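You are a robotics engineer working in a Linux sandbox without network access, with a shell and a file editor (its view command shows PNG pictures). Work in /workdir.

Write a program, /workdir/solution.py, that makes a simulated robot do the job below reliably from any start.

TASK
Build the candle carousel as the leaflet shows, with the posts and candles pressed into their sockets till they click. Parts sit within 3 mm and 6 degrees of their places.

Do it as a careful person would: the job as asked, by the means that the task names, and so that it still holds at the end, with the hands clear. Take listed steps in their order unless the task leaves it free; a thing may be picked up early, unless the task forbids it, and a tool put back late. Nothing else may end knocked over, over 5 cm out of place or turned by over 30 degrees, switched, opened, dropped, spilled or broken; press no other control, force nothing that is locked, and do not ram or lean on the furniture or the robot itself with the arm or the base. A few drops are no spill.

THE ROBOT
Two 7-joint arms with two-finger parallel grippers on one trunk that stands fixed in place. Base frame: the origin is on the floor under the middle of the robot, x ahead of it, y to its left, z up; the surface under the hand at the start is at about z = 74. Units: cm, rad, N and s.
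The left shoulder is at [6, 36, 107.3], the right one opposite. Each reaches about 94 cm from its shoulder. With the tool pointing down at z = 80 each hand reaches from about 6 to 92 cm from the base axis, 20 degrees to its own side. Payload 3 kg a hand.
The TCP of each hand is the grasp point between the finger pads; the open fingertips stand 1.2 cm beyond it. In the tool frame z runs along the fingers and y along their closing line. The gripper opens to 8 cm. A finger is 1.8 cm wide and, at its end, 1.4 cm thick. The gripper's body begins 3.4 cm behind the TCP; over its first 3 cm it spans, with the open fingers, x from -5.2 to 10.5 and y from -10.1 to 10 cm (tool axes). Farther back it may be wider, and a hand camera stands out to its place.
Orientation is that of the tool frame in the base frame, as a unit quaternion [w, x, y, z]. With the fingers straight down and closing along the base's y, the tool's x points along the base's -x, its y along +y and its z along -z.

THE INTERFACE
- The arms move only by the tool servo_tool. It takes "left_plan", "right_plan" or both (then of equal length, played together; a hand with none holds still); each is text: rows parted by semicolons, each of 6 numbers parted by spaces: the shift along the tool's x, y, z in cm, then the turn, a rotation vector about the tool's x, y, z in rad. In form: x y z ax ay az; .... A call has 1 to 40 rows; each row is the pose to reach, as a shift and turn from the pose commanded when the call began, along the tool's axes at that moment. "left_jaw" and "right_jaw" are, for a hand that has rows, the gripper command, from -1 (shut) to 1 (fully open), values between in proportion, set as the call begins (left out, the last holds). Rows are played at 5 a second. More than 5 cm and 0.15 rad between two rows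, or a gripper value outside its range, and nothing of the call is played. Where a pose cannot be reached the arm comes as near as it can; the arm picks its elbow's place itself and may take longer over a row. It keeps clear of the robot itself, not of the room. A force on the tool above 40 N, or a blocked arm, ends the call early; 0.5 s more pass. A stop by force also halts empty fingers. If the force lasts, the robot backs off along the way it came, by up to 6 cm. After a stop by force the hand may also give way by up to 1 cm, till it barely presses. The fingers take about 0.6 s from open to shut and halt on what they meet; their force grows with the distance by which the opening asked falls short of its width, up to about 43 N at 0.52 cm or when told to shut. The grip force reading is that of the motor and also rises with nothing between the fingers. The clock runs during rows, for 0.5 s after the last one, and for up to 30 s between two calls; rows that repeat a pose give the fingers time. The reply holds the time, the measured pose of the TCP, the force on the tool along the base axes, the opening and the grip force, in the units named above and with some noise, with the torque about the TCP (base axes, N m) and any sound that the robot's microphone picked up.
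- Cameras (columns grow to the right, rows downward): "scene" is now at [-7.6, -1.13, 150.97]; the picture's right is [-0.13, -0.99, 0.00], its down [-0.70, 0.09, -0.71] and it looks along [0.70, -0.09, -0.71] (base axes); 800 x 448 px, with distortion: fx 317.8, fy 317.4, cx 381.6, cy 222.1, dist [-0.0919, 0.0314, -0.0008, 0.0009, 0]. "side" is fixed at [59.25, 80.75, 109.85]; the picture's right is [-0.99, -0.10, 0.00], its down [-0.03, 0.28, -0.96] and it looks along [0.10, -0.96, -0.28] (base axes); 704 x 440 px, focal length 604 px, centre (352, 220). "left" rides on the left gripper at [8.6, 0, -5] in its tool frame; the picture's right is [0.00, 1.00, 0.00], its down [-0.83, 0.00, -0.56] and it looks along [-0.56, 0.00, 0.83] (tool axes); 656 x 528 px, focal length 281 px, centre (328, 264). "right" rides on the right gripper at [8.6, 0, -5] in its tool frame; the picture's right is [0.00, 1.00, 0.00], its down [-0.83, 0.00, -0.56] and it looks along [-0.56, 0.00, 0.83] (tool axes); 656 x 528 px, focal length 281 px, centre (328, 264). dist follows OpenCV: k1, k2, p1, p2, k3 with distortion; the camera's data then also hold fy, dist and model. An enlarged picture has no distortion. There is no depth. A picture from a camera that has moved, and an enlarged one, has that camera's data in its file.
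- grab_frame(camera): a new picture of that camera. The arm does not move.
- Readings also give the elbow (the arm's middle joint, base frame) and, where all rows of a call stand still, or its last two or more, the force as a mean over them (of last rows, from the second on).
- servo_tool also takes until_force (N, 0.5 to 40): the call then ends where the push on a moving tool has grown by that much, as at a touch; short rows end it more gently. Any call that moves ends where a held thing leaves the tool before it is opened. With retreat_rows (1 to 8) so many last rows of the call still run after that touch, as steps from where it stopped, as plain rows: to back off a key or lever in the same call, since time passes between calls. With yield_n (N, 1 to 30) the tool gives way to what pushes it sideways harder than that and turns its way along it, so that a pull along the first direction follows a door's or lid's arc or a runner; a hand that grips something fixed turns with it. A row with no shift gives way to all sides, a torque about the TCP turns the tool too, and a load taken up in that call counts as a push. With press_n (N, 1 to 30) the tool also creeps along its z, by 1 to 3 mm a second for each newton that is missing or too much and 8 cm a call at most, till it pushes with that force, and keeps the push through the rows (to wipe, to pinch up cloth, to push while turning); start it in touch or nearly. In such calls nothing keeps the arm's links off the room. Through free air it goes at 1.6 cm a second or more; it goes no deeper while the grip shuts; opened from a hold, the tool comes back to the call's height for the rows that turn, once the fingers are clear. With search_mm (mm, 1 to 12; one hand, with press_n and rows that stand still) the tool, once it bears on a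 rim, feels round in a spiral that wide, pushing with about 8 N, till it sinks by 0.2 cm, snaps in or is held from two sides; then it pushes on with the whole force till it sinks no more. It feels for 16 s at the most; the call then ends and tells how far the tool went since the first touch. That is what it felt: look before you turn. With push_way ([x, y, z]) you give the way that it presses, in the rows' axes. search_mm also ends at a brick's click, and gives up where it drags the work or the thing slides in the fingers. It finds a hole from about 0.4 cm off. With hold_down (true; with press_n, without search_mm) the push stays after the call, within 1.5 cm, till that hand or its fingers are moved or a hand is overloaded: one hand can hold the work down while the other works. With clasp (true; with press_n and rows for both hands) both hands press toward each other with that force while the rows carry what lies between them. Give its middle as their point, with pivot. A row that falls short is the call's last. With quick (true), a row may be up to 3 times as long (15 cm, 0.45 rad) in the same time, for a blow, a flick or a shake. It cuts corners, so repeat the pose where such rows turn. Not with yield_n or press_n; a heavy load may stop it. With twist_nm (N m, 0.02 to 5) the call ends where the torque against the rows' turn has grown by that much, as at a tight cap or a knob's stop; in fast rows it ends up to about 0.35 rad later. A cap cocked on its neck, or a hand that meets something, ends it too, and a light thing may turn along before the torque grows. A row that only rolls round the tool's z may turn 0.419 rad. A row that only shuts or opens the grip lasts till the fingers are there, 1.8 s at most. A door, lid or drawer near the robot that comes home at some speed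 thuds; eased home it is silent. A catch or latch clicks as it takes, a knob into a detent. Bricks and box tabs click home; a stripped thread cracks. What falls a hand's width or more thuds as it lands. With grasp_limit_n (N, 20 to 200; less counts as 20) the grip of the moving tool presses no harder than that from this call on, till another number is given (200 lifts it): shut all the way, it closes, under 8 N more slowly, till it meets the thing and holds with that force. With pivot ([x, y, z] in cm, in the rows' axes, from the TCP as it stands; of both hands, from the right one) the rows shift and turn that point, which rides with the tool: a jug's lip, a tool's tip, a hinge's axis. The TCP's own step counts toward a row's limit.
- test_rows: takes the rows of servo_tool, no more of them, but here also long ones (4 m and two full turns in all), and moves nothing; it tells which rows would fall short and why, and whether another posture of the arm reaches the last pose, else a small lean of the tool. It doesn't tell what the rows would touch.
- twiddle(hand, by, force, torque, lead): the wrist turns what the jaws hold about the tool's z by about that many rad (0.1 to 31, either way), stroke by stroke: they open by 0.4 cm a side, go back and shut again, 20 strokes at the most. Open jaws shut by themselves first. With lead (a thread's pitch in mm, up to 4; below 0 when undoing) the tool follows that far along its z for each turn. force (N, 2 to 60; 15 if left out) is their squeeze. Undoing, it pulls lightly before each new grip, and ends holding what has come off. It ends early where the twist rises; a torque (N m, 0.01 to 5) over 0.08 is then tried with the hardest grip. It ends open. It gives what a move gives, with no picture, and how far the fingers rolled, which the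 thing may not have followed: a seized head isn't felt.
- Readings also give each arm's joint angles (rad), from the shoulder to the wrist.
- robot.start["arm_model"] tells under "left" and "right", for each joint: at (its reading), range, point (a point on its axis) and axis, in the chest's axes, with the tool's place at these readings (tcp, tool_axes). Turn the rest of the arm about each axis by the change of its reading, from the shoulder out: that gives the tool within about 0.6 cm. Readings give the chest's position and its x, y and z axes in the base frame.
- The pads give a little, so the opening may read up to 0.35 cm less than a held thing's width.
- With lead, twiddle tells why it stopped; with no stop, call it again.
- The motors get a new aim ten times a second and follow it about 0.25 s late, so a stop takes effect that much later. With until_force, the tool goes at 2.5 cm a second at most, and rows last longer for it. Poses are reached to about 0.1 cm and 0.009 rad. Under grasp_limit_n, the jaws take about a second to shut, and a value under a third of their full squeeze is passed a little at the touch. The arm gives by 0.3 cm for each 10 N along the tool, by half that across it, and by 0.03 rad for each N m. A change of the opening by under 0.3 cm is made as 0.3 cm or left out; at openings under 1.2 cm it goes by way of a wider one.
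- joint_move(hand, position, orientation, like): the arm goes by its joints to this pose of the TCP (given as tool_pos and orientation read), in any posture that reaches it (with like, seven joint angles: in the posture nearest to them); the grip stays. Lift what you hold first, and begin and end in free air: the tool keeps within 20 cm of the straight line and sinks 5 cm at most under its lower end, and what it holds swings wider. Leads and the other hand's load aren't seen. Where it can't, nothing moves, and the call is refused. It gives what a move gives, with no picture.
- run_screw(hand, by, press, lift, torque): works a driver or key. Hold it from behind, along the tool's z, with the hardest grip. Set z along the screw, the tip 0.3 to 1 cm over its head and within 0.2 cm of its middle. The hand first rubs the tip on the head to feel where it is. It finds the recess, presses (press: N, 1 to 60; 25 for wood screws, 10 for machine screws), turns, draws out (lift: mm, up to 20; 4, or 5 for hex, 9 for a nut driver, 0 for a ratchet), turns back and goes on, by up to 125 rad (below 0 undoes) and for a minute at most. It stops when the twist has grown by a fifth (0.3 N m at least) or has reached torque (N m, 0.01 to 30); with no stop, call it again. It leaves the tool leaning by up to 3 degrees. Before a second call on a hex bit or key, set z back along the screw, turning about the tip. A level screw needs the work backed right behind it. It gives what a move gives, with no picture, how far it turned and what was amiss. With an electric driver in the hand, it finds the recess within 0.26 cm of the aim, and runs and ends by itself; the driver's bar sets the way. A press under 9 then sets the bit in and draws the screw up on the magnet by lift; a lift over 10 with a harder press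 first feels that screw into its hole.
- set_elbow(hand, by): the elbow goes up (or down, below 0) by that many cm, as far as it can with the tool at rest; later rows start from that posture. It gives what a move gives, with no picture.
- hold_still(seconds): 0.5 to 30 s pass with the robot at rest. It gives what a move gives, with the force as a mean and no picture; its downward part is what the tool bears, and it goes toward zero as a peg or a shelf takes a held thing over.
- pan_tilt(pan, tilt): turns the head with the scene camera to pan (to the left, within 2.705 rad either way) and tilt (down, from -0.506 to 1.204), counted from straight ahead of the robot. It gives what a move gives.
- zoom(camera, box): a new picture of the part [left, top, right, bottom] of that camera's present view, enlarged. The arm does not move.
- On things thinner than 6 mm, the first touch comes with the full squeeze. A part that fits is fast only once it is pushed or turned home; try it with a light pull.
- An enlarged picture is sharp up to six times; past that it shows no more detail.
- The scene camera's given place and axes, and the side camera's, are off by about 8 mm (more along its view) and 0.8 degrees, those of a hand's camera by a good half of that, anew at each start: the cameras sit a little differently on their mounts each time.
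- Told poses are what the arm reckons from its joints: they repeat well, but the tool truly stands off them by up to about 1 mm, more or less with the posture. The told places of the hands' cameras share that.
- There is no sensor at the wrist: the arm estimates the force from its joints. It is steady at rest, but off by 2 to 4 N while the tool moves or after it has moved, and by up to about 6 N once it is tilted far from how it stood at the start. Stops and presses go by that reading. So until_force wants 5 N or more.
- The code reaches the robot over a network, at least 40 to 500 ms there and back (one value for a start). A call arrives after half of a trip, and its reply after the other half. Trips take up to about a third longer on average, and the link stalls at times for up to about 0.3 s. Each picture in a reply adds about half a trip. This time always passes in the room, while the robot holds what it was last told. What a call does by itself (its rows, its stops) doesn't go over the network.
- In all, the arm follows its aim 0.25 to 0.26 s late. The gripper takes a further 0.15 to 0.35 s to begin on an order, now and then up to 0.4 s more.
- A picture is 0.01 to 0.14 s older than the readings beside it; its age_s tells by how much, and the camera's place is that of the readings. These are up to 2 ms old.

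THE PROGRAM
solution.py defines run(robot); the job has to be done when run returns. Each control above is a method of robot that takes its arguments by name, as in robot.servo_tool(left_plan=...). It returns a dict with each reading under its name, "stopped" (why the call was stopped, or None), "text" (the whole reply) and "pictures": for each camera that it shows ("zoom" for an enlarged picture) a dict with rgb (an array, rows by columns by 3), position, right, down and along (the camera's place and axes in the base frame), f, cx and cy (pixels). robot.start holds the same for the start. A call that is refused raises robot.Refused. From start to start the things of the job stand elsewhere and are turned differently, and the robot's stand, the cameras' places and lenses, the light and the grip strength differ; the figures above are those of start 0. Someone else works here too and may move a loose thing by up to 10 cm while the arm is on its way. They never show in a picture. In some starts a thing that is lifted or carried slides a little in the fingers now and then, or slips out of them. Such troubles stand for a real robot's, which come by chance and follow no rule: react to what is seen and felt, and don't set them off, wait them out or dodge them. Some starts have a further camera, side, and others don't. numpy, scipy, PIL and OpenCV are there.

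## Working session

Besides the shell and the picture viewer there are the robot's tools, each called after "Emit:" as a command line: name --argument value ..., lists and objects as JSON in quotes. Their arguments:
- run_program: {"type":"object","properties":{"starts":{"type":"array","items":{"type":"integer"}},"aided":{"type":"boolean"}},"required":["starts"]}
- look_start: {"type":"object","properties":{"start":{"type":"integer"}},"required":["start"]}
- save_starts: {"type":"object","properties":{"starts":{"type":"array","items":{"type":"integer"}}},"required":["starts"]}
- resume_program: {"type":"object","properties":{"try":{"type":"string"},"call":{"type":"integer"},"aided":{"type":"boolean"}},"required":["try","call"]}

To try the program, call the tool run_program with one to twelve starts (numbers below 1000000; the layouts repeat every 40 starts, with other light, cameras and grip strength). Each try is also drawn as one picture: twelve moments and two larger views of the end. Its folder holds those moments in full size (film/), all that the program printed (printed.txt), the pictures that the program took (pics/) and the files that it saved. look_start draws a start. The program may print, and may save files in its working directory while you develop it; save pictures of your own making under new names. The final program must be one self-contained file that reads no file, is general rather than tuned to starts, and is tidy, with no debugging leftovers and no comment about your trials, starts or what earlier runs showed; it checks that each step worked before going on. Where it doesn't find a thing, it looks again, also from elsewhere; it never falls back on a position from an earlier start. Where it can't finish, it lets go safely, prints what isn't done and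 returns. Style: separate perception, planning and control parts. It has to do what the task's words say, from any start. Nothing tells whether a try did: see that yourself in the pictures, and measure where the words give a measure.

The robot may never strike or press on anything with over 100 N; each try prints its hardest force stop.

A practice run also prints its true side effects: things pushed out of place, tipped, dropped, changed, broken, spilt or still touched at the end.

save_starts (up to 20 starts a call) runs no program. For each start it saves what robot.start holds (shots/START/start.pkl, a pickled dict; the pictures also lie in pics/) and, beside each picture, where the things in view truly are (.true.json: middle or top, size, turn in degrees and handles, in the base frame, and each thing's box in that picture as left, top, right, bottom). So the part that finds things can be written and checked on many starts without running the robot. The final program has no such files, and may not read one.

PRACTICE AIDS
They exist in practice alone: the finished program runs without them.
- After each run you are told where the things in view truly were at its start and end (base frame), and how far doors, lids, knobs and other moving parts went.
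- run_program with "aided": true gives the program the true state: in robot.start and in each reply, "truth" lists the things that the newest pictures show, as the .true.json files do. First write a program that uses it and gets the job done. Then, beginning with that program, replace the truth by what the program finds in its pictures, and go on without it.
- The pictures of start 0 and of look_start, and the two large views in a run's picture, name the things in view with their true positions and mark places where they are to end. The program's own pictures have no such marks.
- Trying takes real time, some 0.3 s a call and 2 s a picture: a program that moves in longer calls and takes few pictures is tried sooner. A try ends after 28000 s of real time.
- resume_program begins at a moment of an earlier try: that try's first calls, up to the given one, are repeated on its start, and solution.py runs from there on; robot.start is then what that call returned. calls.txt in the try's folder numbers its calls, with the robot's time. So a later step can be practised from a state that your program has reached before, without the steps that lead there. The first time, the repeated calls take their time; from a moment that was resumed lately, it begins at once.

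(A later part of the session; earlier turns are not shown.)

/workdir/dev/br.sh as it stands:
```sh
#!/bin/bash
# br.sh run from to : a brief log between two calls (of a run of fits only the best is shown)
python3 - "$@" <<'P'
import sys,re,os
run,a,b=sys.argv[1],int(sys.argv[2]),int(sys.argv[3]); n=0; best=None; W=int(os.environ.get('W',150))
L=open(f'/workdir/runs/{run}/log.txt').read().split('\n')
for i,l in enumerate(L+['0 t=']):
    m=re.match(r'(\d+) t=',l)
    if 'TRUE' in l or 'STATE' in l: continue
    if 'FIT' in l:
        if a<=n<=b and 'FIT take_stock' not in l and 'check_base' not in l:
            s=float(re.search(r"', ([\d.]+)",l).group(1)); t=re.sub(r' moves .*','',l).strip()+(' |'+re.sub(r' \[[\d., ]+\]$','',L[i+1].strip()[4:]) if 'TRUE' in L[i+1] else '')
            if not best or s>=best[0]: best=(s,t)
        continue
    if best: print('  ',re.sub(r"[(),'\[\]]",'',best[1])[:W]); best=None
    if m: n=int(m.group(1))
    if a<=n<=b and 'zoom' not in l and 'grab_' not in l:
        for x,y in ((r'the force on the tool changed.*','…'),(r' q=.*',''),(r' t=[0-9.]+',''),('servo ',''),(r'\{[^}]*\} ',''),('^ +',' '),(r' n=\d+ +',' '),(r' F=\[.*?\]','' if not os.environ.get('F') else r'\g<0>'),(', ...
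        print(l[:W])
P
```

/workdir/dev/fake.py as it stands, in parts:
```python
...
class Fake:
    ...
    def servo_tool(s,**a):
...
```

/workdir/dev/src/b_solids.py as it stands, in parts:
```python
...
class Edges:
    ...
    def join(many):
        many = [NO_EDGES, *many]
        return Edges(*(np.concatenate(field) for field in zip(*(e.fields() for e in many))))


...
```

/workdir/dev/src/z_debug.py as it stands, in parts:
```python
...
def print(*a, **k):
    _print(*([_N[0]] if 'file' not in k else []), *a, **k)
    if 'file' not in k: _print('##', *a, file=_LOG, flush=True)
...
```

Emit:
run_program --starts '[80,81,82,83,84,85,87,88,97,99]' --aided true

```text
start 80: the program ran to its end; ended at 287 s after 105 calls; force stops 0; side effects: none; picture: runs/027_start80/film.png
truly, at the start (base frame, cm): carousel base middle [76.7, -5.1, 75.8], turned -97.0 degrees; carousel turntable middle [64.8, 21.4, 75.5], turned -77.0 degrees; wooden fir tree middle [76.9, 24.6, 77.1], turned 103.0 degrees; wooden fir tree middle [78.5, 19.4, 77.1], turned 95.0 degrees; carousel crossbar middle [58.4, -1.9, 74.6], turned -90.0 degrees; fan spindle middle [89.1, 12.4, 84.3], turned -90.0 degrees; fan vane middle [64.0, -38.1, 77.7], turned -90.0 degrees; fan vane middle [68.4, -28.8, 77.7], turned 90.0 degrees; fan vane middle [72.8, -38.1, 77.7], turned -90.0 degrees; fan vane middle [77.2, -28.8, 77.7], turned 90.0 degrees; fan vane middle [81.6, -38.1, 77.7], turned -90.0 degrees; fan vane middle [86.0, -28.8, 77.7], turned 90.0 degrees; carousel post middle [89.0, 24.7, 82.4], turned 90.0 degrees; carousel post middle [89.0, 19.3, 82.4], turned 90.0 degrees; small taper candle middle [70.2, 32.0, 78.3], turned 90.0 degrees; small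 taper candle middle [75.7, 32.0, 78.3], turned 90.0 degrees
truly, at the end (base frame, cm): carousel base middle [76.7, -5.1, 75.8], turned -97.0 degrees; carousel turntable middle [64.8, 21.4, 75.5], turned -77.0 degrees; wooden fir tree middle [76.9, 24.6, 77.1], turned 103.0 degrees; wooden fir tree middle [78.5, 19.4, 77.1], turned 95.0 degrees; carousel crossbar middle [16.1, -1.8, 5.2], turned -102.0 degrees; fan spindle middle [89.1, 12.4, 84.3], turned -90.0 degrees; fan vane middle [64.0, -38.1, 77.7], turned -90.0 degrees; fan vane middle [68.4, -28.8, 77.7], turned 90.0 degrees; fan vane middle [72.8, -38.1, 77.7], turned -90.0 degrees; fan vane middle [77.2, -28.8, 77.7], turned 90.0 degrees; fan vane middle [81.6, -38.1, 77.7], turned -90.0 degrees; fan vane middle [86.0, -28.8, 77.7], turned 90.0 degrees; carousel post middle [89.0, 24.7, 82.4], turned 90.0 degrees; carousel post middle [89.0, 19.3, 82.4], turned 90.0 degrees; small taper candle middle [70.2, 32.0, 78.3], turned 90.0 degrees; small taper candle middle [75.7, 32.0, 78.3], turned 90.0 degrees
38 the crossbar slipped out of the fingers
55 not found: crossbar
71 not found: crossbar
87 not found: crossbar
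103 not found: crossbar
105 Not done: 1 x turntable, 2 x tree, 2 x post, 4 x candle, 1 x crossbar, 1 x spindle, 6 x vane
105 calls 105 real 186 cpu 24

start 81: the program ran to its end; ended at 543 s after 293 calls; force stops 0; side effects: cc fir on the floor; picture: runs/027_start81/film.png
truly, at the start (base frame, cm): carousel base middle [76.5, -7.5, 75.8], turned -83.0 degrees; carousel turntable middle [65.7, 16.7, 75.5], turned -54.0 degrees; wooden fir tree middle [80.3, 24.7, 77.1], turned 118.0 degrees; wooden fir tree middle [77.3, 14.0, 77.1], turned 58.0 degrees; carousel crossbar middle [60.0, -10.6, 74.6], turned -98.0 degrees; fan spindle middle [89.1, 12.4, 84.3], turned -90.0 degrees; fan vane middle [64.0, -38.1, 77.7], turned -90.0 degrees; fan vane middle [68.4, -28.8, 77.7], turned 90.0 degrees; fan vane middle [72.8, -38.1, 77.7], turned -90.0 degrees; fan vane middle [77.2, -28.8, 77.7], turned 90.0 degrees; fan vane middle [81.6, -38.1, 77.7], turned -90.0 degrees; fan vane middle [86.0, -28.8, 77.7], turned 90.0 degrees; carousel post middle [89.0, 24.7, 82.4], turned 90.0 degrees; carousel post middle [89.0, 19.3, 82.4], turned 90.0 degrees; small taper candle middle [70.2, 32.0, 78.3], turned 90.0 degrees; small taper candle middle [75.7, 32.0, 78.3], turned 90.0 degrees
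truly, at the end (base frame, cm): carousel base middle [65.7, -1.2, 75.8], turned -43.0 degrees; carousel turntable middle [65.7, -1.2, 78.0], turned -45.0 degrees; wooden fir tree middle [80.3, 24.7, 77.1], turned 118.0 degrees; wooden fir tree middle [74.9, -19.0, 1.4], turned -105.0 degrees; carousel crossbar middle [74.0, -58.1, 74.6], turned 180.0 degrees; fan spindle middle [89.1, 12.4, 84.3], turned -90.0 degrees; fan vane middle [64.0, -38.1, 77.7], turned -90.0 degrees; fan vane middle [68.4, -28.8, 77.7], turned 90.0 degrees; fan vane middle [72.8, -38.1, 77.7], turned -90.0 degrees; fan vane middle [77.2, -28.8, 77.7], turned 90.0 degrees; fan vane middle [81.6, -38.1, 77.7], turned -90.0 degrees; fan vane middle [86.0, -28.8, 77.7], turned 90.0 degrees; carousel post middle [89.0, 24.7, 82.4], turned 90.0 degrees; carousel post middle [89.0, 19.3, 82.4], turned 90.0 degrees; small taper candle middle [70.2, 32.0, 78.3], turned 90.0 degrees; small taper candle middle [75.7, 32.0, 78.3], turned 90.0 degrees
65 INJECT drop turntable [65.6 -1.3 81.8] gap 0.0
65 the turntable slipped out of the fingers
93 not found: turntable
117 not found: turntable
164 the turntable does not sit right
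194 INJECT drop tree [63.1 -3.9 86.5] gap 0.0
194 the tree slipped out of the fingers
219 not found: tree
243 not found: tree
267 not found: tree
291 not found: tree
293 Not done: 2 x tree, 2 x post, 4 x candle, 1 x crossbar, 1 x spindle, 6 x vane
293 calls 293 real 339 cpu 56

start 82: the program ran to its end; ended at 603 s after 347 calls; force stops 0; side effects: cc candle on the floor; picture: runs/027_start82/film.png
truly, at the start (base frame, cm): carousel base middle [79.0, -8.7, 75.8], turned -86.0 degrees; carousel turntable middle [65.8, 20.2, 75.5], turned -62.0 degrees; wooden fir tree middle [77.3, 23.9, 77.1], turned 92.0 degrees; wooden fir tree middle [81.0, 16.8, 77.1], turned 95.0 degrees; carousel crossbar middle [59.7, -16.9, 74.6], turned -83.0 degrees; fan spindle middle [89.1, 12.4, 84.3], turned -90.0 degrees; fan vane middle [64.0, -38.1, 77.7], turned -90.0 degrees; fan vane middle [68.4, -28.8, 77.7], turned 90.0 degrees; fan vane middle [72.8, -38.1, 77.7], turned -90.0 degrees; fan vane middle [77.2, -28.8, 77.7], turned 90.0 degrees; fan vane middle [81.6, -38.1, 77.7], turned -90.0 degrees; fan vane middle [86.0, -28.8, 77.7], turned 90.0 degrees; carousel post middle [89.0, 24.7, 82.4], turned 90.0 degrees; carousel post middle [89.0, 19.3, 82.4], turned 90.0 degrees; small taper candle middle [70.2, 32.0, 78.3], turned 90.0 degrees; small taper candle middle [75.7, 32.0, 78.3], turned 90.0 degrees
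truly, at the end (base frame, cm): carousel base middle [65.7, -1.2, 75.8], turned -43.0 degrees; carousel turntable middle [65.6, -1.2, 78.0], turned -43.0 degrees; wooden fir tree middle [63.1, -3.9, 80.3], turned -89.0 degrees; wooden fir tree middle [68.2, 1.5, 80.3], turned 7.0 degrees; carousel crossbar middle [73.9, -58.1, 74.6], turned 180.0 degrees; fan spindle middle [89.1, 12.4, 84.3], turned -90.0 degrees; fan vane middle [64.0, -38.1, 77.7], turned -90.0 degrees; fan vane middle [68.4, -28.8, 77.7], turned 90.0 degrees; fan vane middle [72.8, -38.1, 77.7], turned -90.0 degrees; fan vane middle [77.2, -28.8, 77.7], turned 90.0 degrees; fan vane middle [81.6, -38.1, 77.7], turned -90.0 degrees; fan vane middle [86.0, -28.8, 77.7], turned 90.0 degrees; carousel post middle [60.1, 4.0, 83.6], turned 79.0 degrees; carousel post middle [71.3, -6.3, 83.6], turned 92.0 degrees; small taper candle middle [35.9, -93.6, 0.6], turned 104.0 degrees; small taper candle middle [75.7, 32.0, 78.3], turned 90.0 degrees
62 the turntable could not be taken
197 INJECT drop post [88.8 24.8 89.3] gap 0.0
197 the post slipped out of the fingers
247 INJECT drop candle [57.  -3.1 98.9] gap 0.0
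247 the candle slipped out of the fingers
273 not found: candle
297 not found: candle
321 not found: candle
345 not found: candle
347 Not done: 4 x candle, 1 x crossbar, 1 x spindle, 6 x vane
347 calls 347 real 366 cpu 52

start 83: the program ran to its end; ended at 1235 s after 642 calls; force stops 0; side effects: none; picture: runs/027_start83/film.png
truly, at the start (base frame, cm): carousel base middle [75.5, -8.4, 75.8], turned -90.0 degrees; carousel turntable middle [64.4, 12.7, 75.5], turned -65.0 degrees; wooden fir tree middle [68.8, 23.3, 77.1], turned 100.0 degrees; wooden fir tree middle [76.1, 7.7, 77.1], turned 68.0 degrees; carousel crossbar middle [58.2, -10.4, 74.6], turned -97.0 degrees; fan spindle middle [89.1, 12.4, 84.3], turned -90.0 degrees; fan vane middle [64.0, -38.1, 77.7], turned -90.0 degrees; fan vane middle [68.4, -28.8, 77.7], turned 90.0 degrees; fan vane middle [72.8, -38.1, 77.7], turned -90.0 degrees; fan vane middle [77.2, -28.8, 77.7], turned 90.0 degrees; fan vane middle [81.6, -38.1, 77.7], turned -90.0 degrees; fan vane middle [86.0, -28.8, 77.7], turned 90.0 degrees; carousel post middle [89.0, 24.7, 82.4], turned 90.0 degrees; carousel post middle [89.0, 19.3, 82.4], turned 90.0 degrees; small taper candle middle [70.2, 32.0, 78.3], turned 90.0 degrees; small taper candle middle [75.7, 32.0, 78.3], turned 90.0 degrees
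truly, at the end (base frame, cm): carousel base middle [65.6, -5.1, 75.8], turned -43.0 degrees; carousel turntable middle [65.7, -5.1, 78.0], turned -43.0 degrees; wooden fir tree middle [63.2, -7.8, 80.3], turned 4.0 degrees; wooden fir tree middle [68.2, -2.4, 80.3], turned -23.0 degrees; carousel crossbar middle [65.6, -5.0, 90.1], turned -43.0 degrees; fan spindle middle [65.7, -5.1, 87.4], turned -103.0 degrees; fan vane middle [64.0, -38.1, 77.7], turned -90.0 degrees; fan vane middle [68.4, -28.8, 77.7], turned 90.0 degrees; fan vane middle [72.8, -38.1, 77.7], turned -90.0 degrees; fan vane middle [67.3, 1.6, 94.9], turned 77.0 degrees; fan vane middle [72.2, -3.1, 94.9], turned 17.0 degrees; fan vane middle [62.2, -45.6, 74.9], turned 3.0 degrees; carousel post middle [60.1, 0.1, 83.6], turned 93.0 degrees; carousel post middle [71.2, -10.3, 83.6], turned 77.0 degrees; small taper candle middle [67.0, 3.6, 79.5], turned 32.0 degrees; small taper candle middle [57.0, -7.0, 79.5], turned 103.0 degrees
92 INJECT drop tree [67.7 17.6 86.4] gap 0.0
92 the tree slipped out of the fingers
199 INJECT drop post [69.6  8.1 89.3] gap 0.0
199 the post slipped out of the fingers
293 INJECT drop candle [70.9 21.8 98.9] gap 0.0
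293 the candle slipped out of the fingers
356 INJECT drop candle [81.2 32.  91.5] gap 0.0
356 the candle slipped out of the fingers
485 INJECT drop vane [ 86.2 -28.8  95.2] gap 0.0
485 the vane slipped out of the fingers
555 the vane could not be taken
575 the vane could not be taken
595 the vane could not be taken
623 the vane is not seen well in the fingers
633 the vane is not seen well in the fingers
642 Not done: 4 x vane
642 calls 642 real 735 cpu 143

start 84: the program ran to its end; ended at 1104 s after 610 calls; force stops 0; side effects: none; picture: runs/027_start84/film.png
truly, at the start (base frame, cm): carousel base middle [77.7, -7.8, 75.8], turned -73.0 degrees; carousel turntable middle [65.9, 18.4, 75.5], turned -54.0 degrees; wooden fir tree middle [79.8, 23.5, 77.1], turned 70.0 degrees; wooden fir tree middle [80.8, 16.8, 77.1], turned 61.0 degrees; carousel crossbar middle [59.9, -9.0, 74.6], turned -91.0 degrees; fan spindle middle [89.1, 12.4, 84.3], turned -90.0 degrees; fan vane middle [64.0, -38.1, 77.7], turned -90.0 degrees; fan vane middle [68.4, -28.9, 77.7], turned 90.0 degrees; fan vane middle [72.8, -38.1, 77.7], turned -90.0 degrees; fan vane middle [77.2, -28.9, 77.7], turned 90.0 degrees; fan vane middle [81.6, -38.1, 77.7], turned -90.0 degrees; fan vane middle [86.0, -28.9, 77.7], turned 90.0 degrees; carousel post middle [89.0, 24.7, 82.4], turned 90.0 degrees; carousel post middle [89.0, 19.3, 82.4], turned 90.0 degrees; small taper candle middle [70.2, 32.0, 78.3], turned 90.0 degrees; small taper candle middle [75.7, 32.0, 78.3], turned 90.0 degrees
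truly, at the end (base frame, cm): carousel base middle [65.9, -1.4, 75.8], turned -43.0 degrees; carousel turntable middle [65.9, -1.4, 78.0], turned -42.0 degrees; wooden fir tree middle [63.4, -4.2, 80.3], turned -89.0 degrees; wooden fir tree middle [68.4, 1.3, 80.3], turned -43.0 degrees; carousel crossbar middle [65.9, -1.4, 90.1], turned -43.0 degrees; fan spindle middle [65.8, -1.4, 87.4], turned -105.0 degrees; fan vane middle [63.9, -7.9, 95.0], turned -106.0 degrees; fan vane middle [59.2, -3.1, 94.9], turned -165.0 degrees; fan vane middle [70.6, -6.2, 95.0], turned -45.0 degrees; fan vane middle [60.9, 3.4, 94.9], turned 135.0 degrees; fan vane middle [72.3, 0.4, 95.0], turned 15.0 degrees; fan vane middle [67.5, 5.2, 94.9], turned 75.0 degrees; carousel post middle [71.5, -6.6, 83.6], turned 78.0 degrees; carousel post middle [60.3, 3.7, 83.6], turned 93.0 degrees; small taper candle middle [67.2, 7.3, 79.5], turned 32.0 degrees; small taper candle middle [57.3, -3.4, 79.5], turned 92.0 degrees
406 INJECT drop vane [ 81.7 -38.4  99. ] gap 0.0
406 the vane slipped out of the fingers
431 the vane has shifted in the fingers
580 the vane does not sit right
610 The carousel is built.
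610 calls 610 real 680 cpu 117

start 85: the program ran to its end; ended at 1384 s after 705 calls; force stops 0; side effects: none; picture: runs/027_start85/film.png
truly, at the start (base frame, cm): carousel base middle [76.4, -4.1, 75.8], turned -94.0 degrees; carousel turntable middle [67.6, 16.9, 75.5], turned -97.0 degrees; wooden fir tree middle [82.3, 23.9, 77.1], turned 106.0 degrees; wooden fir tree middle [79.4, 14.8, 77.1], turned 81.0 degrees; carousel crossbar middle [58.8, -0.1, 74.6], turned -92.0 degrees; fan spindle middle [89.1, 12.4, 84.3], turned -90.0 degrees; fan vane middle [64.0, -38.1, 77.7], turned -90.0 degrees; fan vane middle [68.4, -28.8, 77.7], turned 90.0 degrees; fan vane middle [72.8, -38.1, 77.7], turned -90.0 degrees; fan vane middle [77.2, -28.8, 77.7], turned 90.0 degrees; fan vane middle [81.6, -38.1, 77.7], turned -90.0 degrees; fan vane middle [86.0, -28.8, 77.7], turned 90.0 degrees; carousel post middle [89.0, 24.7, 82.4], turned 90.0 degrees; carousel post middle [89.0, 19.3, 82.4], turned 90.0 degrees; small taper candle middle [70.2, 32.0, 78.3], turned 90.0 degrees; small taper candle middle [75.7, 32.0, 78.3], turned 90.0 degrees
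truly, at the end (base frame, cm): carousel base middle [64.8, 2.2, 75.8], turned -31.0 degrees; carousel turntable middle [64.8, 2.2, 78.0], turned -30.0 degrees; wooden fir tree middle [63.7, 8.9, 77.7], turned 65.0 degrees; wooden fir tree middle [58.2, -0.1, 77.9], turned -161.0 degrees; carousel crossbar middle [64.9, 2.2, 90.1], turned -31.0 degrees; fan spindle middle [64.9, 2.2, 87.4], turned 150.0 degrees; fan vane middle [64.7, 25.0, 74.7], turned -59.0 degrees; fan vane middle [59.1, 5.7, 95.0], turned 150.0 degrees; fan vane middle [64.9, -4.6, 95.0], turned -90.0 degrees; fan vane middle [70.9, -1.2, 94.9], turned -30.0 degrees; fan vane middle [65.0, 9.1, 94.9], turned 90.0 degrees; fan vane middle [70.9, 5.7, 94.9], turned 30.0 degrees; carousel post middle [71.3, -1.8, 83.6], turned 89.0 degrees; carousel post middle [58.3, 6.1, 83.6], turned 104.0 degrees; small taper candle middle [64.3, 11.0, 79.5], turned 43.0 degrees; small taper candle middle [56.7, -1.4, 79.5], turned 104.0 degrees
250 INJECT drop candle [74.1  0.8 91.4] gap 0.0
250 the candle slipped out of the fingers
373 INJECT drop spindle [ 78.5   6.3 102.9] gap 0.0
373 the spindle slipped out of the fingers
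395 the spindle has shifted in the fingers
415 the base is not where it was
529 INJECT drop vane [ 71.7 -22.4 102. ] gap 0.0
529 the vane slipped out of the fingers
552 the vane has shifted in the fingers
645 INJECT drop vane [ 66.  -23.1 100.6] gap 0.0
645 the vane slipped out of the fingers
666 the vane is not seen well in the fingers
675 the vane is not seen well in the fingers
684 the vane has shifted in the fingers
702 the vane slipped out of the fingers
705 Not done: 1 x vane
705 calls 705 real 826 cpu 140

start 87: the program ran to its end; ended at 760 s after 440 calls; force stops 0; side effects: none; picture: runs/027_start87/film.png
truly, at the start (base frame, cm): carousel base middle [79.0, -7.6, 75.8], turned -104.0 degrees; carousel turntable middle [65.7, 18.6, 75.5], turned -55.0 degrees; wooden fir tree middle [83.2, 26.2, 77.1], turned 82.0 degrees; wooden fir tree middle [76.9, 15.0, 77.1], turned 74.0 degrees; carousel crossbar middle [59.7, -5.7, 74.6], turned -97.0 degrees; fan spindle middle [89.1, 12.4, 84.3], turned -90.0 degrees; fan vane middle [64.0, -38.1, 77.7], turned -90.0 degrees; fan vane middle [68.4, -28.8, 77.7], turned 90.0 degrees; fan vane middle [72.8, -38.1, 77.7], turned -90.0 degrees; fan vane middle [77.2, -28.8, 77.7], turned 90.0 degrees; fan vane middle [81.6, -38.1, 77.7], turned -90.0 degrees; fan vane middle [86.0, -28.8, 77.7], turned 90.0 degrees; carousel post middle [89.0, 24.7, 82.4], turned 90.0 degrees; carousel post middle [89.0, 19.3, 82.4], turned 90.0 degrees; small taper candle middle [70.2, 32.0, 78.3], turned 90.0 degrees; small taper candle middle [75.7, 32.0, 78.3], turned 90.0 degrees
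truly, at the end (base frame, cm): carousel base middle [65.8, -1.2, 75.8], turned -43.0 degrees; carousel turntable middle [65.8, -1.1, 78.0], turned -43.0 degrees; wooden fir tree middle [72.7, 2.7, 77.4], turned 178.0 degrees; wooden fir tree middle [67.0, -7.8, 77.4], turned 71.0 degrees; carousel crossbar middle [65.1, -1.7, 89.2], turned -50.0 degrees; fan spindle middle [88.3, -24.9, 81.8], turned -137.0 degrees; fan vane middle [64.0, -38.1, 77.7], turned -90.0 degrees; fan vane middle [68.4, -28.8, 77.7], turned 90.0 degrees; fan vane middle [72.8, -38.1, 77.7], turned -90.0 degrees; fan vane middle [77.2, -28.8, 77.7], turned 90.0 degrees; fan vane middle [81.6, -38.1, 77.7], turned -90.0 degrees; fan vane middle [86.0, -28.8, 77.7], turned 90.0 degrees; carousel post middle [71.4, -6.4, 83.6], turned 76.0 degrees; carousel post middle [60.3, 4.1, 83.6], turned 92.0 degrees; small taper candle middle [67.2, 7.6, 79.5], turned 32.0 degrees; small taper candle middle [57.2, -3.0, 79.5], turned 92.0 degrees
307 INJECT drop crossbar [65.7 -0.7 94.6] gap 0.0
307 the crossbar slipped out of the fingers
358 INJECT drop spindle [ 77.6   5.5 103.3] gap 0.0
358 the spindle slipped out of the fingers
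380 the spindle has shifted in the fingers
405 the spindle or its place is not seen
418 the spindle or its place is not seen
431 the spindle or its place is not seen
440 Not done: 1 x spindle, 6 x vane
440 calls 440 real 495 cpu 81

start 88: the program ran to its end; ended at 1157 s after 635 calls; force stops 0; side effects: none; picture: runs/027_start88/film.png
truly, at the start (base frame, cm): carousel base middle [77.1, -8.4, 75.8], turned -77.0 degrees; carousel turntable middle [63.5, 16.8, 75.5], turned -70.0 degrees; wooden fir tree middle [74.6, 22.6, 77.1], turned 103.0 degrees; wooden fir tree middle [82.1, 14.3, 77.1], turned 64.0 degrees; carousel crossbar middle [57.4, -13.5, 74.6], turned -88.0 degrees; fan spindle middle [89.1, 12.4, 84.3], turned -90.0 degrees; fan vane middle [64.0, -38.1, 77.7], turned -90.0 degrees; fan vane middle [68.4, -28.8, 77.7], turned 90.0 degrees; fan vane middle [72.8, -38.1, 77.7], turned -90.0 degrees; fan vane middle [77.2, -28.8, 77.7], turned 90.0 degrees; fan vane middle [81.6, -38.1, 77.7], turned -90.0 degrees; fan vane middle [86.0, -28.8, 77.7], turned 90.0 degrees; carousel post middle [89.0, 24.7, 82.4], turned 90.0 degrees; carousel post middle [89.0, 19.3, 82.4], turned 90.0 degrees; small taper candle middle [70.2, 32.0, 78.3], turned 90.0 degrees; small taper candle middle [75.7, 32.0, 78.3], turned 90.0 degrees
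truly, at the end (base frame, cm): carousel base middle [68.8, -1.5, 75.8], turned -42.0 degrees; carousel turntable middle [68.8, -1.4, 78.0], turned -40.0 degrees; wooden fir tree middle [71.1, 1.4, 80.3], turned -17.0 degrees; wooden fir tree middle [66.4, -4.2, 80.3], turned 127.0 degrees; carousel crossbar middle [68.9, -1.5, 90.1], turned -42.0 degrees; fan spindle middle [68.8, -1.4, 87.4], turned -102.0 degrees; fan vane middle [64.0, -38.1, 77.7], turned -90.0 degrees; fan vane middle [62.8, -46.1, 74.7], turned -1.0 degrees; fan vane middle [74.0, -5.9, 94.9], turned -42.0 degrees; fan vane middle [63.9, 3.2, 95.0], turned 138.0 degrees; fan vane middle [70.4, 5.3, 94.9], turned 78.0 degrees; fan vane middle [75.4, 0.7, 94.9], turned 18.0 degrees; carousel post middle [74.4, -6.6, 83.6], turned 93.0 degrees; carousel post middle [63.1, 3.6, 83.6], turned 123.0 degrees; small taper candle middle [60.2, -3.5, 79.5], turned 92.0 degrees; small taper candle middle [70.0, 7.3, 79.5], turned 3.0 degrees
32 the crossbar is not where it was
86 INJECT drop tree [69.9  7.5 86.5] gap 0.0
86 the tree slipped out of the fingers
106 the tree has shifted in the fingers
289 INJECT drop candle [81.2 32.1 91.5] gap 0.0
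289 the candle slipped out of the fingers
421 INJECT drop vane [ 83.2 -19.7  99. ] gap 0.0
421 the vane slipped out of the fingers
455 there is no free way for the left arm
580 INJECT drop vane [ 63.9 -12.7  99.2] gap 0.0
580 the vane slipped out of the fingers
601 the vane is not seen well in the fingers
610 the vane is not seen well in the fingers
619 the vane is not seen well in the fingers
628 the vane has shifted in the fingers
635 Not done: 2 x vane
635 calls 635 real 728 cpu 130

start 97: the program ran to its end; ended at 1271 s after 683 calls; force stops 0; side effects: none; picture: runs/027_start97/film.png
truly, at the start (base frame, cm): carousel base middle [80.1, -8.9, 75.8], turned -104.0 degrees; carousel turntable middle [65.1, 17.1, 75.5], turned -63.0 degrees; wooden fir tree middle [79.0, 21.6, 77.1], turned 71.0 degrees; wooden fir tree middle [78.7, 11.9, 77.1], turned 67.0 degrees; carousel crossbar middle [60.9, -10.1, 74.6], turned -112.0 degrees; fan spindle middle [89.1, 12.4, 84.3], turned -90.0 degrees; fan vane middle [64.0, -38.1, 77.7], turned -90.0 degrees; fan vane middle [68.4, -28.8, 77.7], turned 90.0 degrees; fan vane middle [72.8, -38.1, 77.7], turned -90.0 degrees; fan vane middle [77.2, -28.8, 77.7], turned 90.0 degrees; fan vane middle [81.6, -38.1, 77.7], turned -90.0 degrees; fan vane middle [86.0, -28.8, 77.7], turned 90.0 degrees; carousel post middle [89.0, 24.7, 82.4], turned 90.0 degrees; carousel post middle [89.0, 19.3, 82.4], turned 90.0 degrees; small taper candle middle [70.2, 32.0, 78.3], turned 90.0 degrees; small taper candle middle [75.7, 32.0, 78.3], turned 90.0 degrees
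truly, at the end (base frame, cm): carousel base middle [65.8, -1.3, 75.8], turned -43.0 degrees; carousel turntable middle [65.8, -1.3, 78.0], turned -43.0 degrees; wooden fir tree middle [68.3, 1.3, 80.3], turned -10.0 degrees; wooden fir tree middle [63.3, -4.0, 80.3], turned -44.0 degrees; carousel crossbar middle [65.9, -1.3, 90.1], turned 137.0 degrees; fan spindle middle [65.8, -1.3, 87.4], turned -102.0 degrees; fan vane middle [59.4, -3.2, 95.0], turned -162.0 degrees; fan vane middle [60.8, 3.4, 94.9], turned 138.0 degrees; fan vane middle [67.3, 5.5, 94.9], turned 78.0 degrees; fan vane middle [83.6, 16.3, 74.7], turned 109.0 degrees; fan vane middle [70.9, -5.8, 95.0], turned -42.0 degrees; fan vane middle [72.4, 0.9, 94.9], turned 18.0 degrees; carousel post middle [60.2, 3.8, 83.6], turned 93.0 degrees; carousel post middle [71.4, -6.5, 83.6], turned 78.0 degrees; small taper candle middle [57.2, -3.3, 79.5], turned -105.0 degrees; small taper candle middle [67.1, 7.4, 79.5], turned 2.0 degrees
199 INJECT drop candle [69.1 24.7 83.9] gap 0.0
199 the candle slipped out of the fingers
290 INJECT drop candle [81.2 32.1 91.5] gap 0.0
290 the candle slipped out of the fingers
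359 INJECT drop candle [74.5  0.4 91.2] gap 0.0
359 the candle slipped out of the fingers
392 INJECT drop crossbar [65.7 -1.4 94.6] gap 0.0
392 the crossbar slipped out of the fingers
461 INJECT drop vane [ 74.   -8.2 102. ] gap 0.0
461 the vane slipped out of the fingers
485 the vane has shifted in the fingers
494 the vane is not where it was
514 the vane has shifted in the fingers
576 INJECT drop vane [ 67.4   5.4 102.2] gap 0.0
576 the vane slipped out of the fingers
664 neither hand can take the vane to its place
669 neither hand can take the vane to its place
673 neither hand can take the vane to its place
677 neither hand can take the vane to its place
681 neither hand can take the vane to its place
683 Not done: 1 x vane
683 calls 683 real 802 cpu 162

start 99: the program ran to its end; ended at 990 s after 542 calls; force stops 0; side effects: none; picture: runs/027_start99/film.png
truly, at the start (base frame, cm): carousel base middle [80.8, -7.6, 75.8], turned -77.0 degrees; carousel turntable middle [63.6, 21.8, 75.5], turned -83.0 degrees; wooden fir tree middle [76.2, 24.7, 77.1], turned 57.0 degrees; wooden fir tree middle [73.0, 9.4, 77.1], turned 69.0 degrees; carousel crossbar middle [64.5, -12.8, 74.6], turned -90.0 degrees; fan spindle middle [89.1, 12.4, 84.3], turned -90.0 degrees; fan vane middle [64.0, -38.1, 77.7], turned -90.0 degrees; fan vane middle [68.4, -28.8, 77.7], turned 90.0 degrees; fan vane middle [72.8, -38.1, 77.7], turned -90.0 degrees; fan vane middle [77.2, -28.8, 77.7], turned 90.0 degrees; fan vane middle [81.6, -38.1, 77.7], turned -90.0 degrees; fan vane middle [86.0, -28.8, 77.7], turned 90.0 degrees; carousel post middle [89.0, 24.7, 82.4], turned 90.0 degrees; carousel post middle [89.0, 19.3, 82.4], turned 90.0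 degrees; small taper candle middle [70.2, 32.0, 78.3], turned 90.0 degrees; small taper candle middle [75.7, 32.0, 78.3], turned 90.0 degrees
truly, at the end (base frame, cm): carousel base middle [68.0, -10.0, 75.8], turned -42.0 degrees; carousel turntable middle [68.0, -10.0, 78.0], turned -41.0 degrees; wooden fir tree middle [70.5, -7.2, 80.3], turned -131.0 degrees; wooden fir tree middle [65.6, -12.8, 80.3], turned -8.0 degrees; carousel crossbar middle [68.1, -10.0, 90.1], turned 138.0 degrees; fan spindle middle [68.1, -10.0, 87.4], turned -50.0 degrees; fan vane middle [64.0, -38.1, 77.7], turned -90.0 degrees; fan vane middle [68.4, -28.8, 77.7], turned 90.0 degrees; fan vane middle [72.8, -38.1, 77.7], turned -90.0 degrees; fan vane middle [77.2, -28.8, 77.7], turned 90.0 degrees; fan vane middle [59.8, 7.6, 74.7], turned -2.0 degrees; fan vane middle [74.9, -9.2, 95.1], turned 5.0 degrees; carousel post middle [73.7, -15.1, 83.6], turned 78.0 degrees; carousel post middle [62.4, -4.9, 83.6], turned 108.0 degrees; small taper candle middle [69.2, -1.2, 79.5], turned 33.0 degrees; small taper candle middle [59.4, -12.0, 79.5], turned 93.0 degrees
65 INJECT drop turntable [65.7 -3.2 81.8] gap 0.0
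65 the turntable slipped out of the fingers
81 the turntable is not where it was
273 INJECT drop candle [81.2 32.1 91.6] gap 0.0
273 the candle slipped out of the fingers
312 the right hand finds no place to look from
382 INJECT drop spindle [ 78.8   1.3 103.3] gap 0.0
382 the spindle slipped out of the fingers
476 INJECT drop vane [ 69.8  -3.2 102. ] gap 0.0
476 the vane slipped out of the fingers
506 the vane is not seen well in the fingers
515 the vane is not seen well in the fingers
524 the vane is not seen well in the fingers
533 the vane is not seen well in the fingers
542 Not done: 5 x vane
542 calls 542 real 632 cpu 117
```

```bash
cd /workdir/dev; F=1 W=200 ./br.sh 027_start80 30 42; ls ../runs/027_start80/film
```

```text
30 right go<survey p=[60.04 -45.96 104.05] F=[-0.1 1.2 -1.0] gap=8.0
31 left travel<take_hold<pick p=[58.38 -1.72 81.32] F=[2.0 0.2 0.9] gap=3.71
   FIT refresh crossbar 0.96 58.45 -1.76 74.61 89.5 0.0 | crossbar 58.4 -1.9 74.6 -90.0 0
33 left take_hold<pick<fetch p=[58.44 -1.72 80.41] F=[1.1 -1.2 0.8] gap=3.71
34 left take_hold<pick<fetch p=[58.47 -1.79 75.38] F=[1.8 0.3 1.3] gap=3.71
35 left set_gap<grasp<take_hold p=[58.48 -1.77 75.39] F=[1.8 0.4 1.3] gap=2.18
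36 left pick<fetch<bring_base p=[58.51 -1.69 76.7] F=[1.8 -0.2 -1.1] gap=2.18
37 left travel<set_down<forward p=[58.49 -1.66 81.47] F=[0.5 -0.7 -0.5] gap=1.44
38 left travel<set_down<forward p=[58.49 -1.67 81.44] F=[0.6 -0.8 0.0] gap=0.0
 TEXT ['heard: thud' 'stopped in row 1 (left hand): the held thing left the tool; the commanded pose is now the measured one'] STOP stopped in row 1 (left hand): the held thing left the tool; the comm
## the crossbar slipped out of the fingers
39 left back_off<take_stock p=[58.52 -1.65 86.42] F=[0.2 1.3 -0.7] gap=0.0
40 left travel<take_stock p=[63.04 18.07 106.04] F=[1.7 -0.4 -0.3] gap=8.0
41 right travel<take_stock p=[63.1 -18.0 106.05] F=[0.1 -1.3 -0.9] gap=8.0
00_0s.png
01_25s.png
02_42s.png
03_68s.png
04_95s.png
05_115s.png
06_134s.png
07_160s.png
08_185s.png
09_223s.png
10_249s.png
11_287s.png
```

```bash
cd /workdir/dev; W=150 ./br.sh 027_start88 584 632
```

```text
   FIT fit_resting vane 0.9 64.88 -15.78 74.66 132.1 36.0 | vane 64.8 -15.8 74.7 129.0 36
588 right travel<take_hold<pick p=[66.62 -18.15 105.94] gap=7.99
589 right travel<take_hold<pick p=[66.64 -18.11 82.06] gap=3.03
   FIT refresh vane 0.88 64.93 -15.62 74.66 132.4 36.0 | vane 64.8 -15.8 74.7 129.0 36
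591 right take_hold<pick<fetch p=[66.74 -17.98 81.06] gap=3.03
592 right take_hold<pick<fetch p=[66.72 -17.98 76.0] gap=3.03
593 right set_gap<grasp<take_hold p=[66.73 -17.94 76.11] gap=0.93
594 right pick<fetch p=[66.66 -18.03 77.23] gap=0.93
595 left rest<rest_both<forward p=[60.01 46.04 103.96] gap=7.99
596 right rest<rest_both<forward p=[66.59 -17.98 103.96] gap=0.93
597 right rest<rest_both<forward p=[59.88 -45.98 103.91] gap=0.93
598 right travel<hand_over<forward p=[60.02 -17.68 102.15] gap=0.93
599 left travel<hand_over<forward p=[60.05 -3.28 113.71] gap=1.7
   FIT fit_along vane 0.43 60.3 -15.74 103.05 71.6 45.1 | vane 60.0 -15.2 103.9 90.0 48
## the vane is not seen well in the fingers
602 right back_off<take_stock p=[59.97 -17.67 107.17] gap=0.93
603 right rest<back_off<take_stock p=[60.0 -45.97 103.97] gap=0.93
604 left travel<take_stock p=[62.95 18.06 106.05] gap=7.99
606 left rest<rest_both<forward p=[59.97 46.02 104.07] gap=7.99
607 right travel<hand_over<forward p=[60.01 -17.69 102.17] gap=0.93
608 left travel<hand_over<forward p=[60.0 -3.37 113.71] gap=1.7
   FIT fit_along vane 0.45 60.33 -15.7 103.13 71.6 45.0 | vane 60.0 -15.2 103.9 90.0 48
## the vane is not seen well in the fingers
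611 right back_off<take_stock p=[60.08 -17.73 107.21] gap=0.93
612 right rest<back_off<take_stock p=[60.04 -45.99 104.06] gap=0.93
613 left travel<take_stock p=[63.06 18.0 105.93] gap=7.99
615 left rest<rest_both<forward p=[59.97 46.07 103.99] gap=7.99
616 right travel<hand_over<forward p=[59.97 -17.72 102.14] gap=0.93
617 left travel<hand_over<forward p=[59.98 -3.34 113.54] gap=1.74
   FIT fit_along vane 0.42 60.3 -15.63 103.11 72.3 44.8 | vane 60.0 -15.3 103.9 90.0 48
## the vane is not seen well in the fingers
620 right back_off<take_stock p=[59.93 -17.69 107.14] gap=0.93
621 right rest<back_off<take_stock p=[60.05 -46.03 103.98] gap=0.93
622 left travel<take_stock p=[62.95 17.97 106.02] gap=7.99
624 left rest<rest_both<forward p=[59.91 46.03 103.97] gap=7.99
625 right travel<hand_over<forward p=[61.34 -17.33 102.13] gap=0.93
626 left travel<hand_over<forward p=[54.21 -4.93 113.6] gap=1.66
   FIT fit_along vane 0.92 60.04 -15.07 103.95 120.2 47.6 | vane 60.1 -15.2 103.9 120.0 48
## the vane has shifted in the fingers
629 right rest<let_go<finish p=[60.06 -46.0 104.05] gap=0.93
630 right let_go<finish p=[60.0 -46.01 84.27] gap=0.93
631 right let_go<finish p=[60.09 -46.07 76.1] gap=0.93
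 TEXT ["stopped in row 19 (right hand): …
632 right set_gap<release<withdraw p=[59.96 -46.08 76.11] gap=3.03
```

```bash
cd /workdir/dev; cat > /workdir/solution.py <<'E'
import numpy as np
def run(robot):
    def show(tag, r):
        c = [t for t in r.get('truth', []) if 'crossbar' in t['name']]
        print(tag, r.get('t'), r.get('left_tool_pos'), r.get('left_finger_gap'), r.get('left_gripper_force'), r.get('stopped') and r['stopped'][:60], [(t['centre'], t['yaw'], t['tilt']) for t in c])
    show('grip', robot.servo_tool(left_plan='; '.join(['0 0 0 0 0 0'] * 4), left_jaw=-1))
    show('lift', robot.servo_tool(left_plan='0 0 -0.43 0 0 0; 0 0 -0.87 0 0 0; 0 0 -1.3 0 0 0', until_force=15))
    for i in range(6):
        show('up', robot.servo_tool(left_plan='0 0 -1.2 0 0 0; 0 0 -2.4 0 0 0' if i < 2 else '0 0 0 0 0 0'))
    show('pic', robot.grab_frame(camera='scene'))
E
python3 - <<'E'
import cv2,numpy as np
cv2.imwrite('/workdir/view/a.png',np.vstack([cv2.imread('/workdir/runs/027_start88/fit_601.jpg'),cv2.imread('/workdir/runs/027_start99/fit_506.jpg')]))
E
```

```text
(no output)
```

Emit:
resume_program --try "027_start80" --call 34 --aided true

```text
start 80: the program ran to its end; ended at 103 s after 9 calls; force stops 0; side effects: none; picture: runs/028_start80/film.png
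truly, at the start (base frame, cm): carousel base middle [76.7, -5.1, 75.8], turned -97.0 degrees; carousel turntable middle [64.8, 21.4, 75.5], turned -77.0 degrees; wooden fir tree middle [76.9, 24.6, 77.1], turned 103.0 degrees; wooden fir tree middle [78.5, 19.4, 77.1], turned 95.0 degrees; carousel crossbar middle [58.4, -1.9, 74.6], turned -90.0 degrees; fan spindle middle [89.1, 12.4, 84.3], turned -90.0 degrees; fan vane middle [64.0, -38.1, 77.7], turned -90.0 degrees; fan vane middle [68.4, -28.8, 77.7], turned 90.0 degrees; fan vane middle [72.8, -38.1, 77.7], turned -90.0 degrees; fan vane middle [77.2, -28.8, 77.7], turned 90.0 degrees; fan vane middle [81.6, -38.1, 77.7], turned -90.0 degrees; fan vane middle [86.0, -28.8, 77.7], turned 90.0 degrees; carousel post middle [89.0, 24.7, 82.4], turned 90.0 degrees; carousel post middle [89.0, 19.3, 82.4], turned 90.0 degrees; small taper candle middle [70.2, 32.0, 78.3], turned 90.0 degrees; small taper candle middle [75.7, 32.0, 78.3], turned 90.0 degrees
truly, at the end (base frame, cm): carousel base middle [76.7, -5.1, 75.8], turned -97.0 degrees; carousel turntable middle [64.8, 21.4, 75.5], turned -77.0 degrees; wooden fir tree middle [76.9, 24.6, 77.1], turned 103.0 degrees; wooden fir tree middle [78.5, 19.4, 77.1], turned 95.0 degrees; carousel crossbar middle [63.2, -1.9, 74.6], turned -99.0 degrees; fan spindle middle [89.1, 12.4, 84.3], turned -90.0 degrees; fan vane middle [64.0, -38.1, 77.7], turned -90.0 degrees; fan vane middle [68.4, -28.8, 77.7], turned 90.0 degrees; fan vane middle [72.8, -38.1, 77.7], turned -90.0 degrees; fan vane middle [77.2, -28.8, 77.7], turned 90.0 degrees; fan vane middle [81.6, -38.1, 77.7], turned -90.0 degrees; fan vane middle [86.0, -28.8, 77.7], turned 90.0 degrees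; carousel post middle [89.0, 24.7, 82.4], turned 90.0 degrees; carousel post middle [89.0, 19.3, 82.4], turned 90.0 degrees; small taper candle middle [70.2, 32.0, 78.3], turned 90.0 degrees; small taper candle middle [75.7, 32.0, 78.3], turned 90.0 degrees
grip 94.6 [58.5, -1.74, 75.39] 2.18 23.9 None [([58.4, -1.9, 74.6], -90.0, 0)]
lift 96.0 [58.51, -1.7, 76.68] 2.18 23.9 None [([58.4, -1.8, 75.9], -90.0, 0)]
up 97.1 [58.49, -1.75, 79.04] 2.18 24.2 None [([58.4, -1.9, 78.3], -90.0, 0)]
up 98.6 [58.46, -1.75, 81.46] 0.0 19.0 stopped in row 2 (left hand): the held thing left the tool;  [([63.2, -1.9, 74.6], -99.0, 180)]
up 99.5 [58.46, -1.74, 81.44] 0.0 18.0 None [([63.2, -1.9, 74.6], -99.0, 180)]
up 100.5 [58.46, -1.74, 81.45] 0.0 18.0 None [([63.2, -1.9, 74.6], -99.0, 180)]
up 101.4 [58.46, -1.74, 81.45] 0.0 18.4 None [([63.2, -1.9, 74.6], -99.0, 180)]
up 102.4 [58.46, -1.75, 81.45] 0.0 18.3 None [([63.2, -1.9, 74.6], -99.0, 180)]
pic None None None None None [([63.2, -1.9, 74.6], -99.0, 180)]
```

View /workdir/view/a.png

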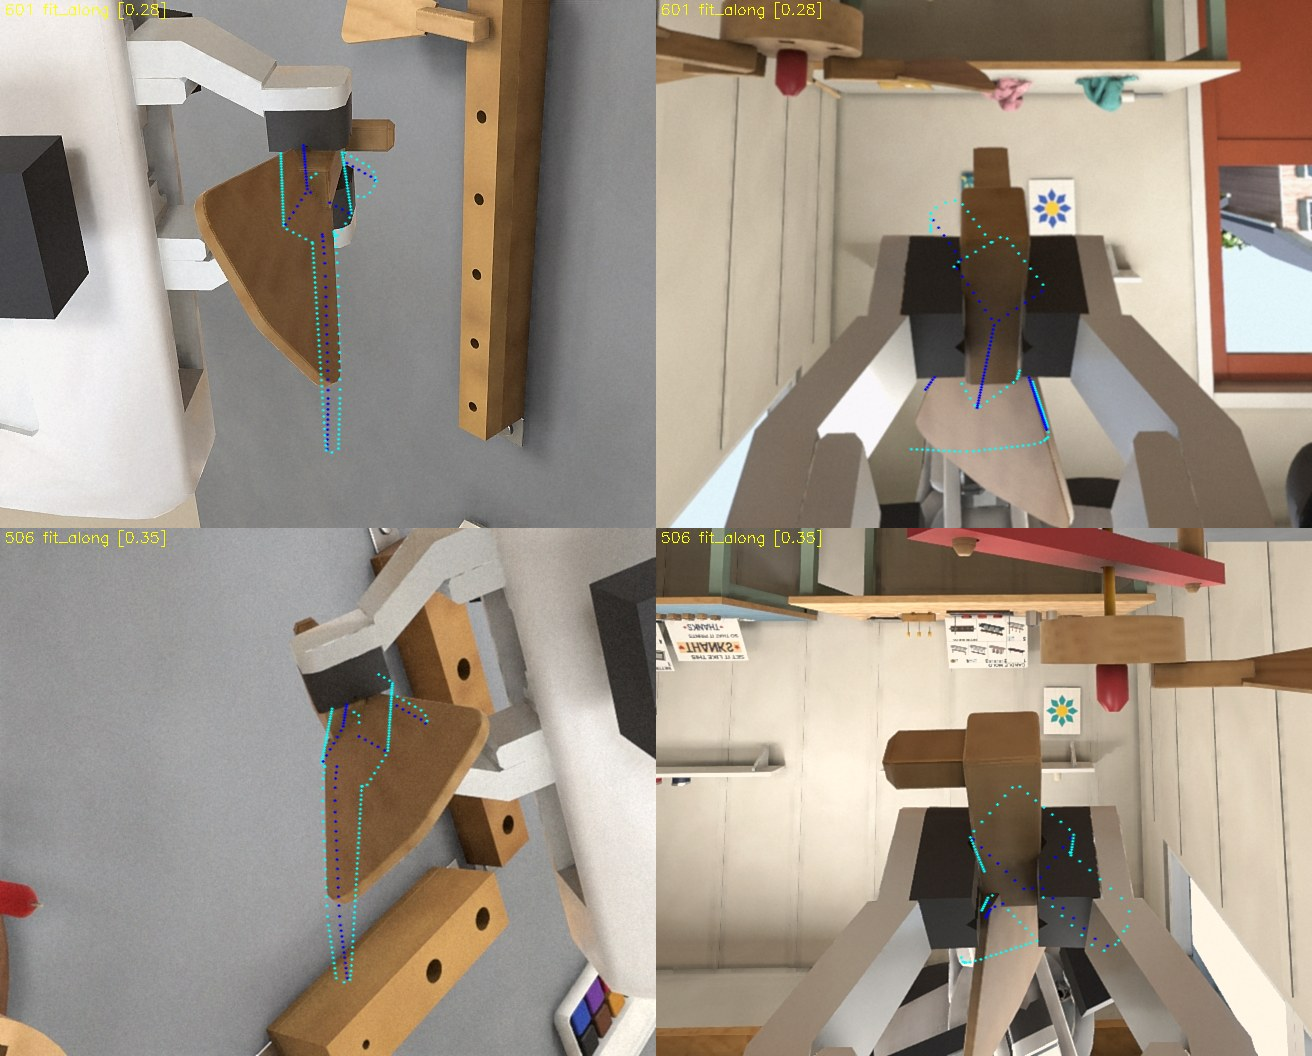

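```bash
cd /workdir; sed -i 's/left_jaw=-1/left_jaw=1.95 \/ 4 - 1/' solution.py; sed -i "s/    show('pic'.*//" solution.py; sed -i 's/range(6)/range(4)/' solution.py
```

```text
(no output)
```

Emit:
resume_program --try "027_start80" --call 34 --aided true

```text
start 80: the program ran to its end; ended at 101 s after 6 calls; force stops 0; side effects: cc yoke is still touched; picture: runs/029_start80/film.png
truly, at the start (base frame, cm): carousel base middle [76.7, -5.1, 75.8], turned -97.0 degrees; carousel turntable middle [64.8, 21.4, 75.5], turned -77.0 degrees; wooden fir tree middle [76.9, 24.6, 77.1], turned 103.0 degrees; wooden fir tree middle [78.5, 19.4, 77.1], turned 95.0 degrees; carousel crossbar middle [58.4, -1.9, 74.6], turned -90.0 degrees; fan spindle middle [89.1, 12.4, 84.3], turned -90.0 degrees; fan vane middle [64.0, -38.1, 77.7], turned -90.0 degrees; fan vane middle [68.4, -28.8, 77.7], turned 90.0 degrees; fan vane middle [72.8, -38.1, 77.7], turned -90.0 degrees; fan vane middle [77.2, -28.8, 77.7], turned 90.0 degrees; fan vane middle [81.6, -38.1, 77.7], turned -90.0 degrees; fan vane middle [86.0, -28.8, 77.7], turned 90.0 degrees; carousel post middle [89.0, 24.7, 82.4], turned 90.0 degrees; carousel post middle [89.0, 19.3, 82.4], turned 90.0 degrees; small taper candle middle [70.2, 32.0, 78.3], turned 90.0 degrees; small taper candle middle [75.7, 32.0, 78.3], turned 90.0 degrees
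truly, at the end (base frame, cm): carousel base middle [76.7, -5.1, 75.8], turned -97.0 degrees; carousel turntable middle [64.8, 21.4, 75.5], turned -77.0 degrees; wooden fir tree middle [76.9, 24.6, 77.1], turned 103.0 degrees; wooden fir tree middle [78.5, 19.4, 77.1], turned 95.0 degrees; carousel crossbar middle [58.4, -1.9, 80.7], turned -90.0 degrees; fan spindle middle [89.1, 12.4, 84.3], turned -90.0 degrees; fan vane middle [64.0, -38.1, 77.7], turned -90.0 degrees; fan vane middle [68.4, -28.8, 77.7], turned 90.0 degrees; fan vane middle [72.8, -38.1, 77.7], turned -90.0 degrees; fan vane middle [77.2, -28.8, 77.7], turned 90.0 degrees; fan vane middle [81.6, -38.1, 77.7], turned -90.0 degrees; fan vane middle [86.0, -28.8, 77.7], turned 90.0 degrees; carousel post middle [89.0, 24.7, 82.4], turned 90.0 degrees; carousel post middle [89.0, 19.3, 82.4], turned 90.0 degrees; small taper candle middle [70.2, 32.0, 78.3], turned 90.0 degrees; small taper candle middle [75.7, 32.0, 78.3], turned 90.0 degrees
grip 94.8 [58.5, -1.75, 75.39] 2.18 19.0 None [([58.4, -1.9, 74.6], -90.0, 0)]
lift 96.2 [58.53, -1.72, 76.67] 2.18 19.3 None [([58.4, -1.8, 75.9], -90.0, 0)]
up 97.3 [58.49, -1.76, 79.05] 2.18 19.6 None [([58.4, -1.9, 78.3], -90.0, 0)]
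up 98.5 [58.5, -1.75, 81.48] 2.18 18.8 None [([58.4, -1.9, 80.7], -90.0, 0)]
up 99.4 [58.49, -1.76, 81.45] 2.18 19.3 None [([58.4, -1.9, 80.7], -90.0, 0)]
up 100.4 [58.49, -1.76, 81.45] 2.18 19.3 None [([58.4, -1.9, 80.7], -90.0, 0)]
```

```bash
cd /workdir; cat > solution.py <<'E'
import numpy as np
def run(robot):
    def show(tag, r):
        c = [t for t in r.get('truth', []) if 'crossbar' in t['name']]
        print(tag, r.get('t'), r.get('left_tool_pos'), r.get('left_finger_gap'), r.get('left_gripper_force'), r.get('stopped') and r['stopped'][:60], [(t['centre'], t['yaw'], t['tilt']) for t in c])
    show('grip', robot.servo_tool(left_plan='; '.join(['0 0 0 0 0 0'] * 4), left_jaw=1.85 / 4 - 1))
    show('lift', robot.servo_tool(left_plan='0 0 -0.43 0 0 0; 0 0 -0.87 0 0 0; 0 0 -1.3 0 0 0', until_force=15))
    for i in range(6):
        show('up', robot.servo_tool(left_plan='0 0 -1.2 0 0 0; 0 0 -2.4 0 0 0'))
    for i in range(3):
        show('side', robot.servo_tool(left_plan='; '.join(f'0 {k * (1 if i % 2 else -1)} 0 0 0 0' for k in range(1, 11))))
E
```

```text
(no output)
```

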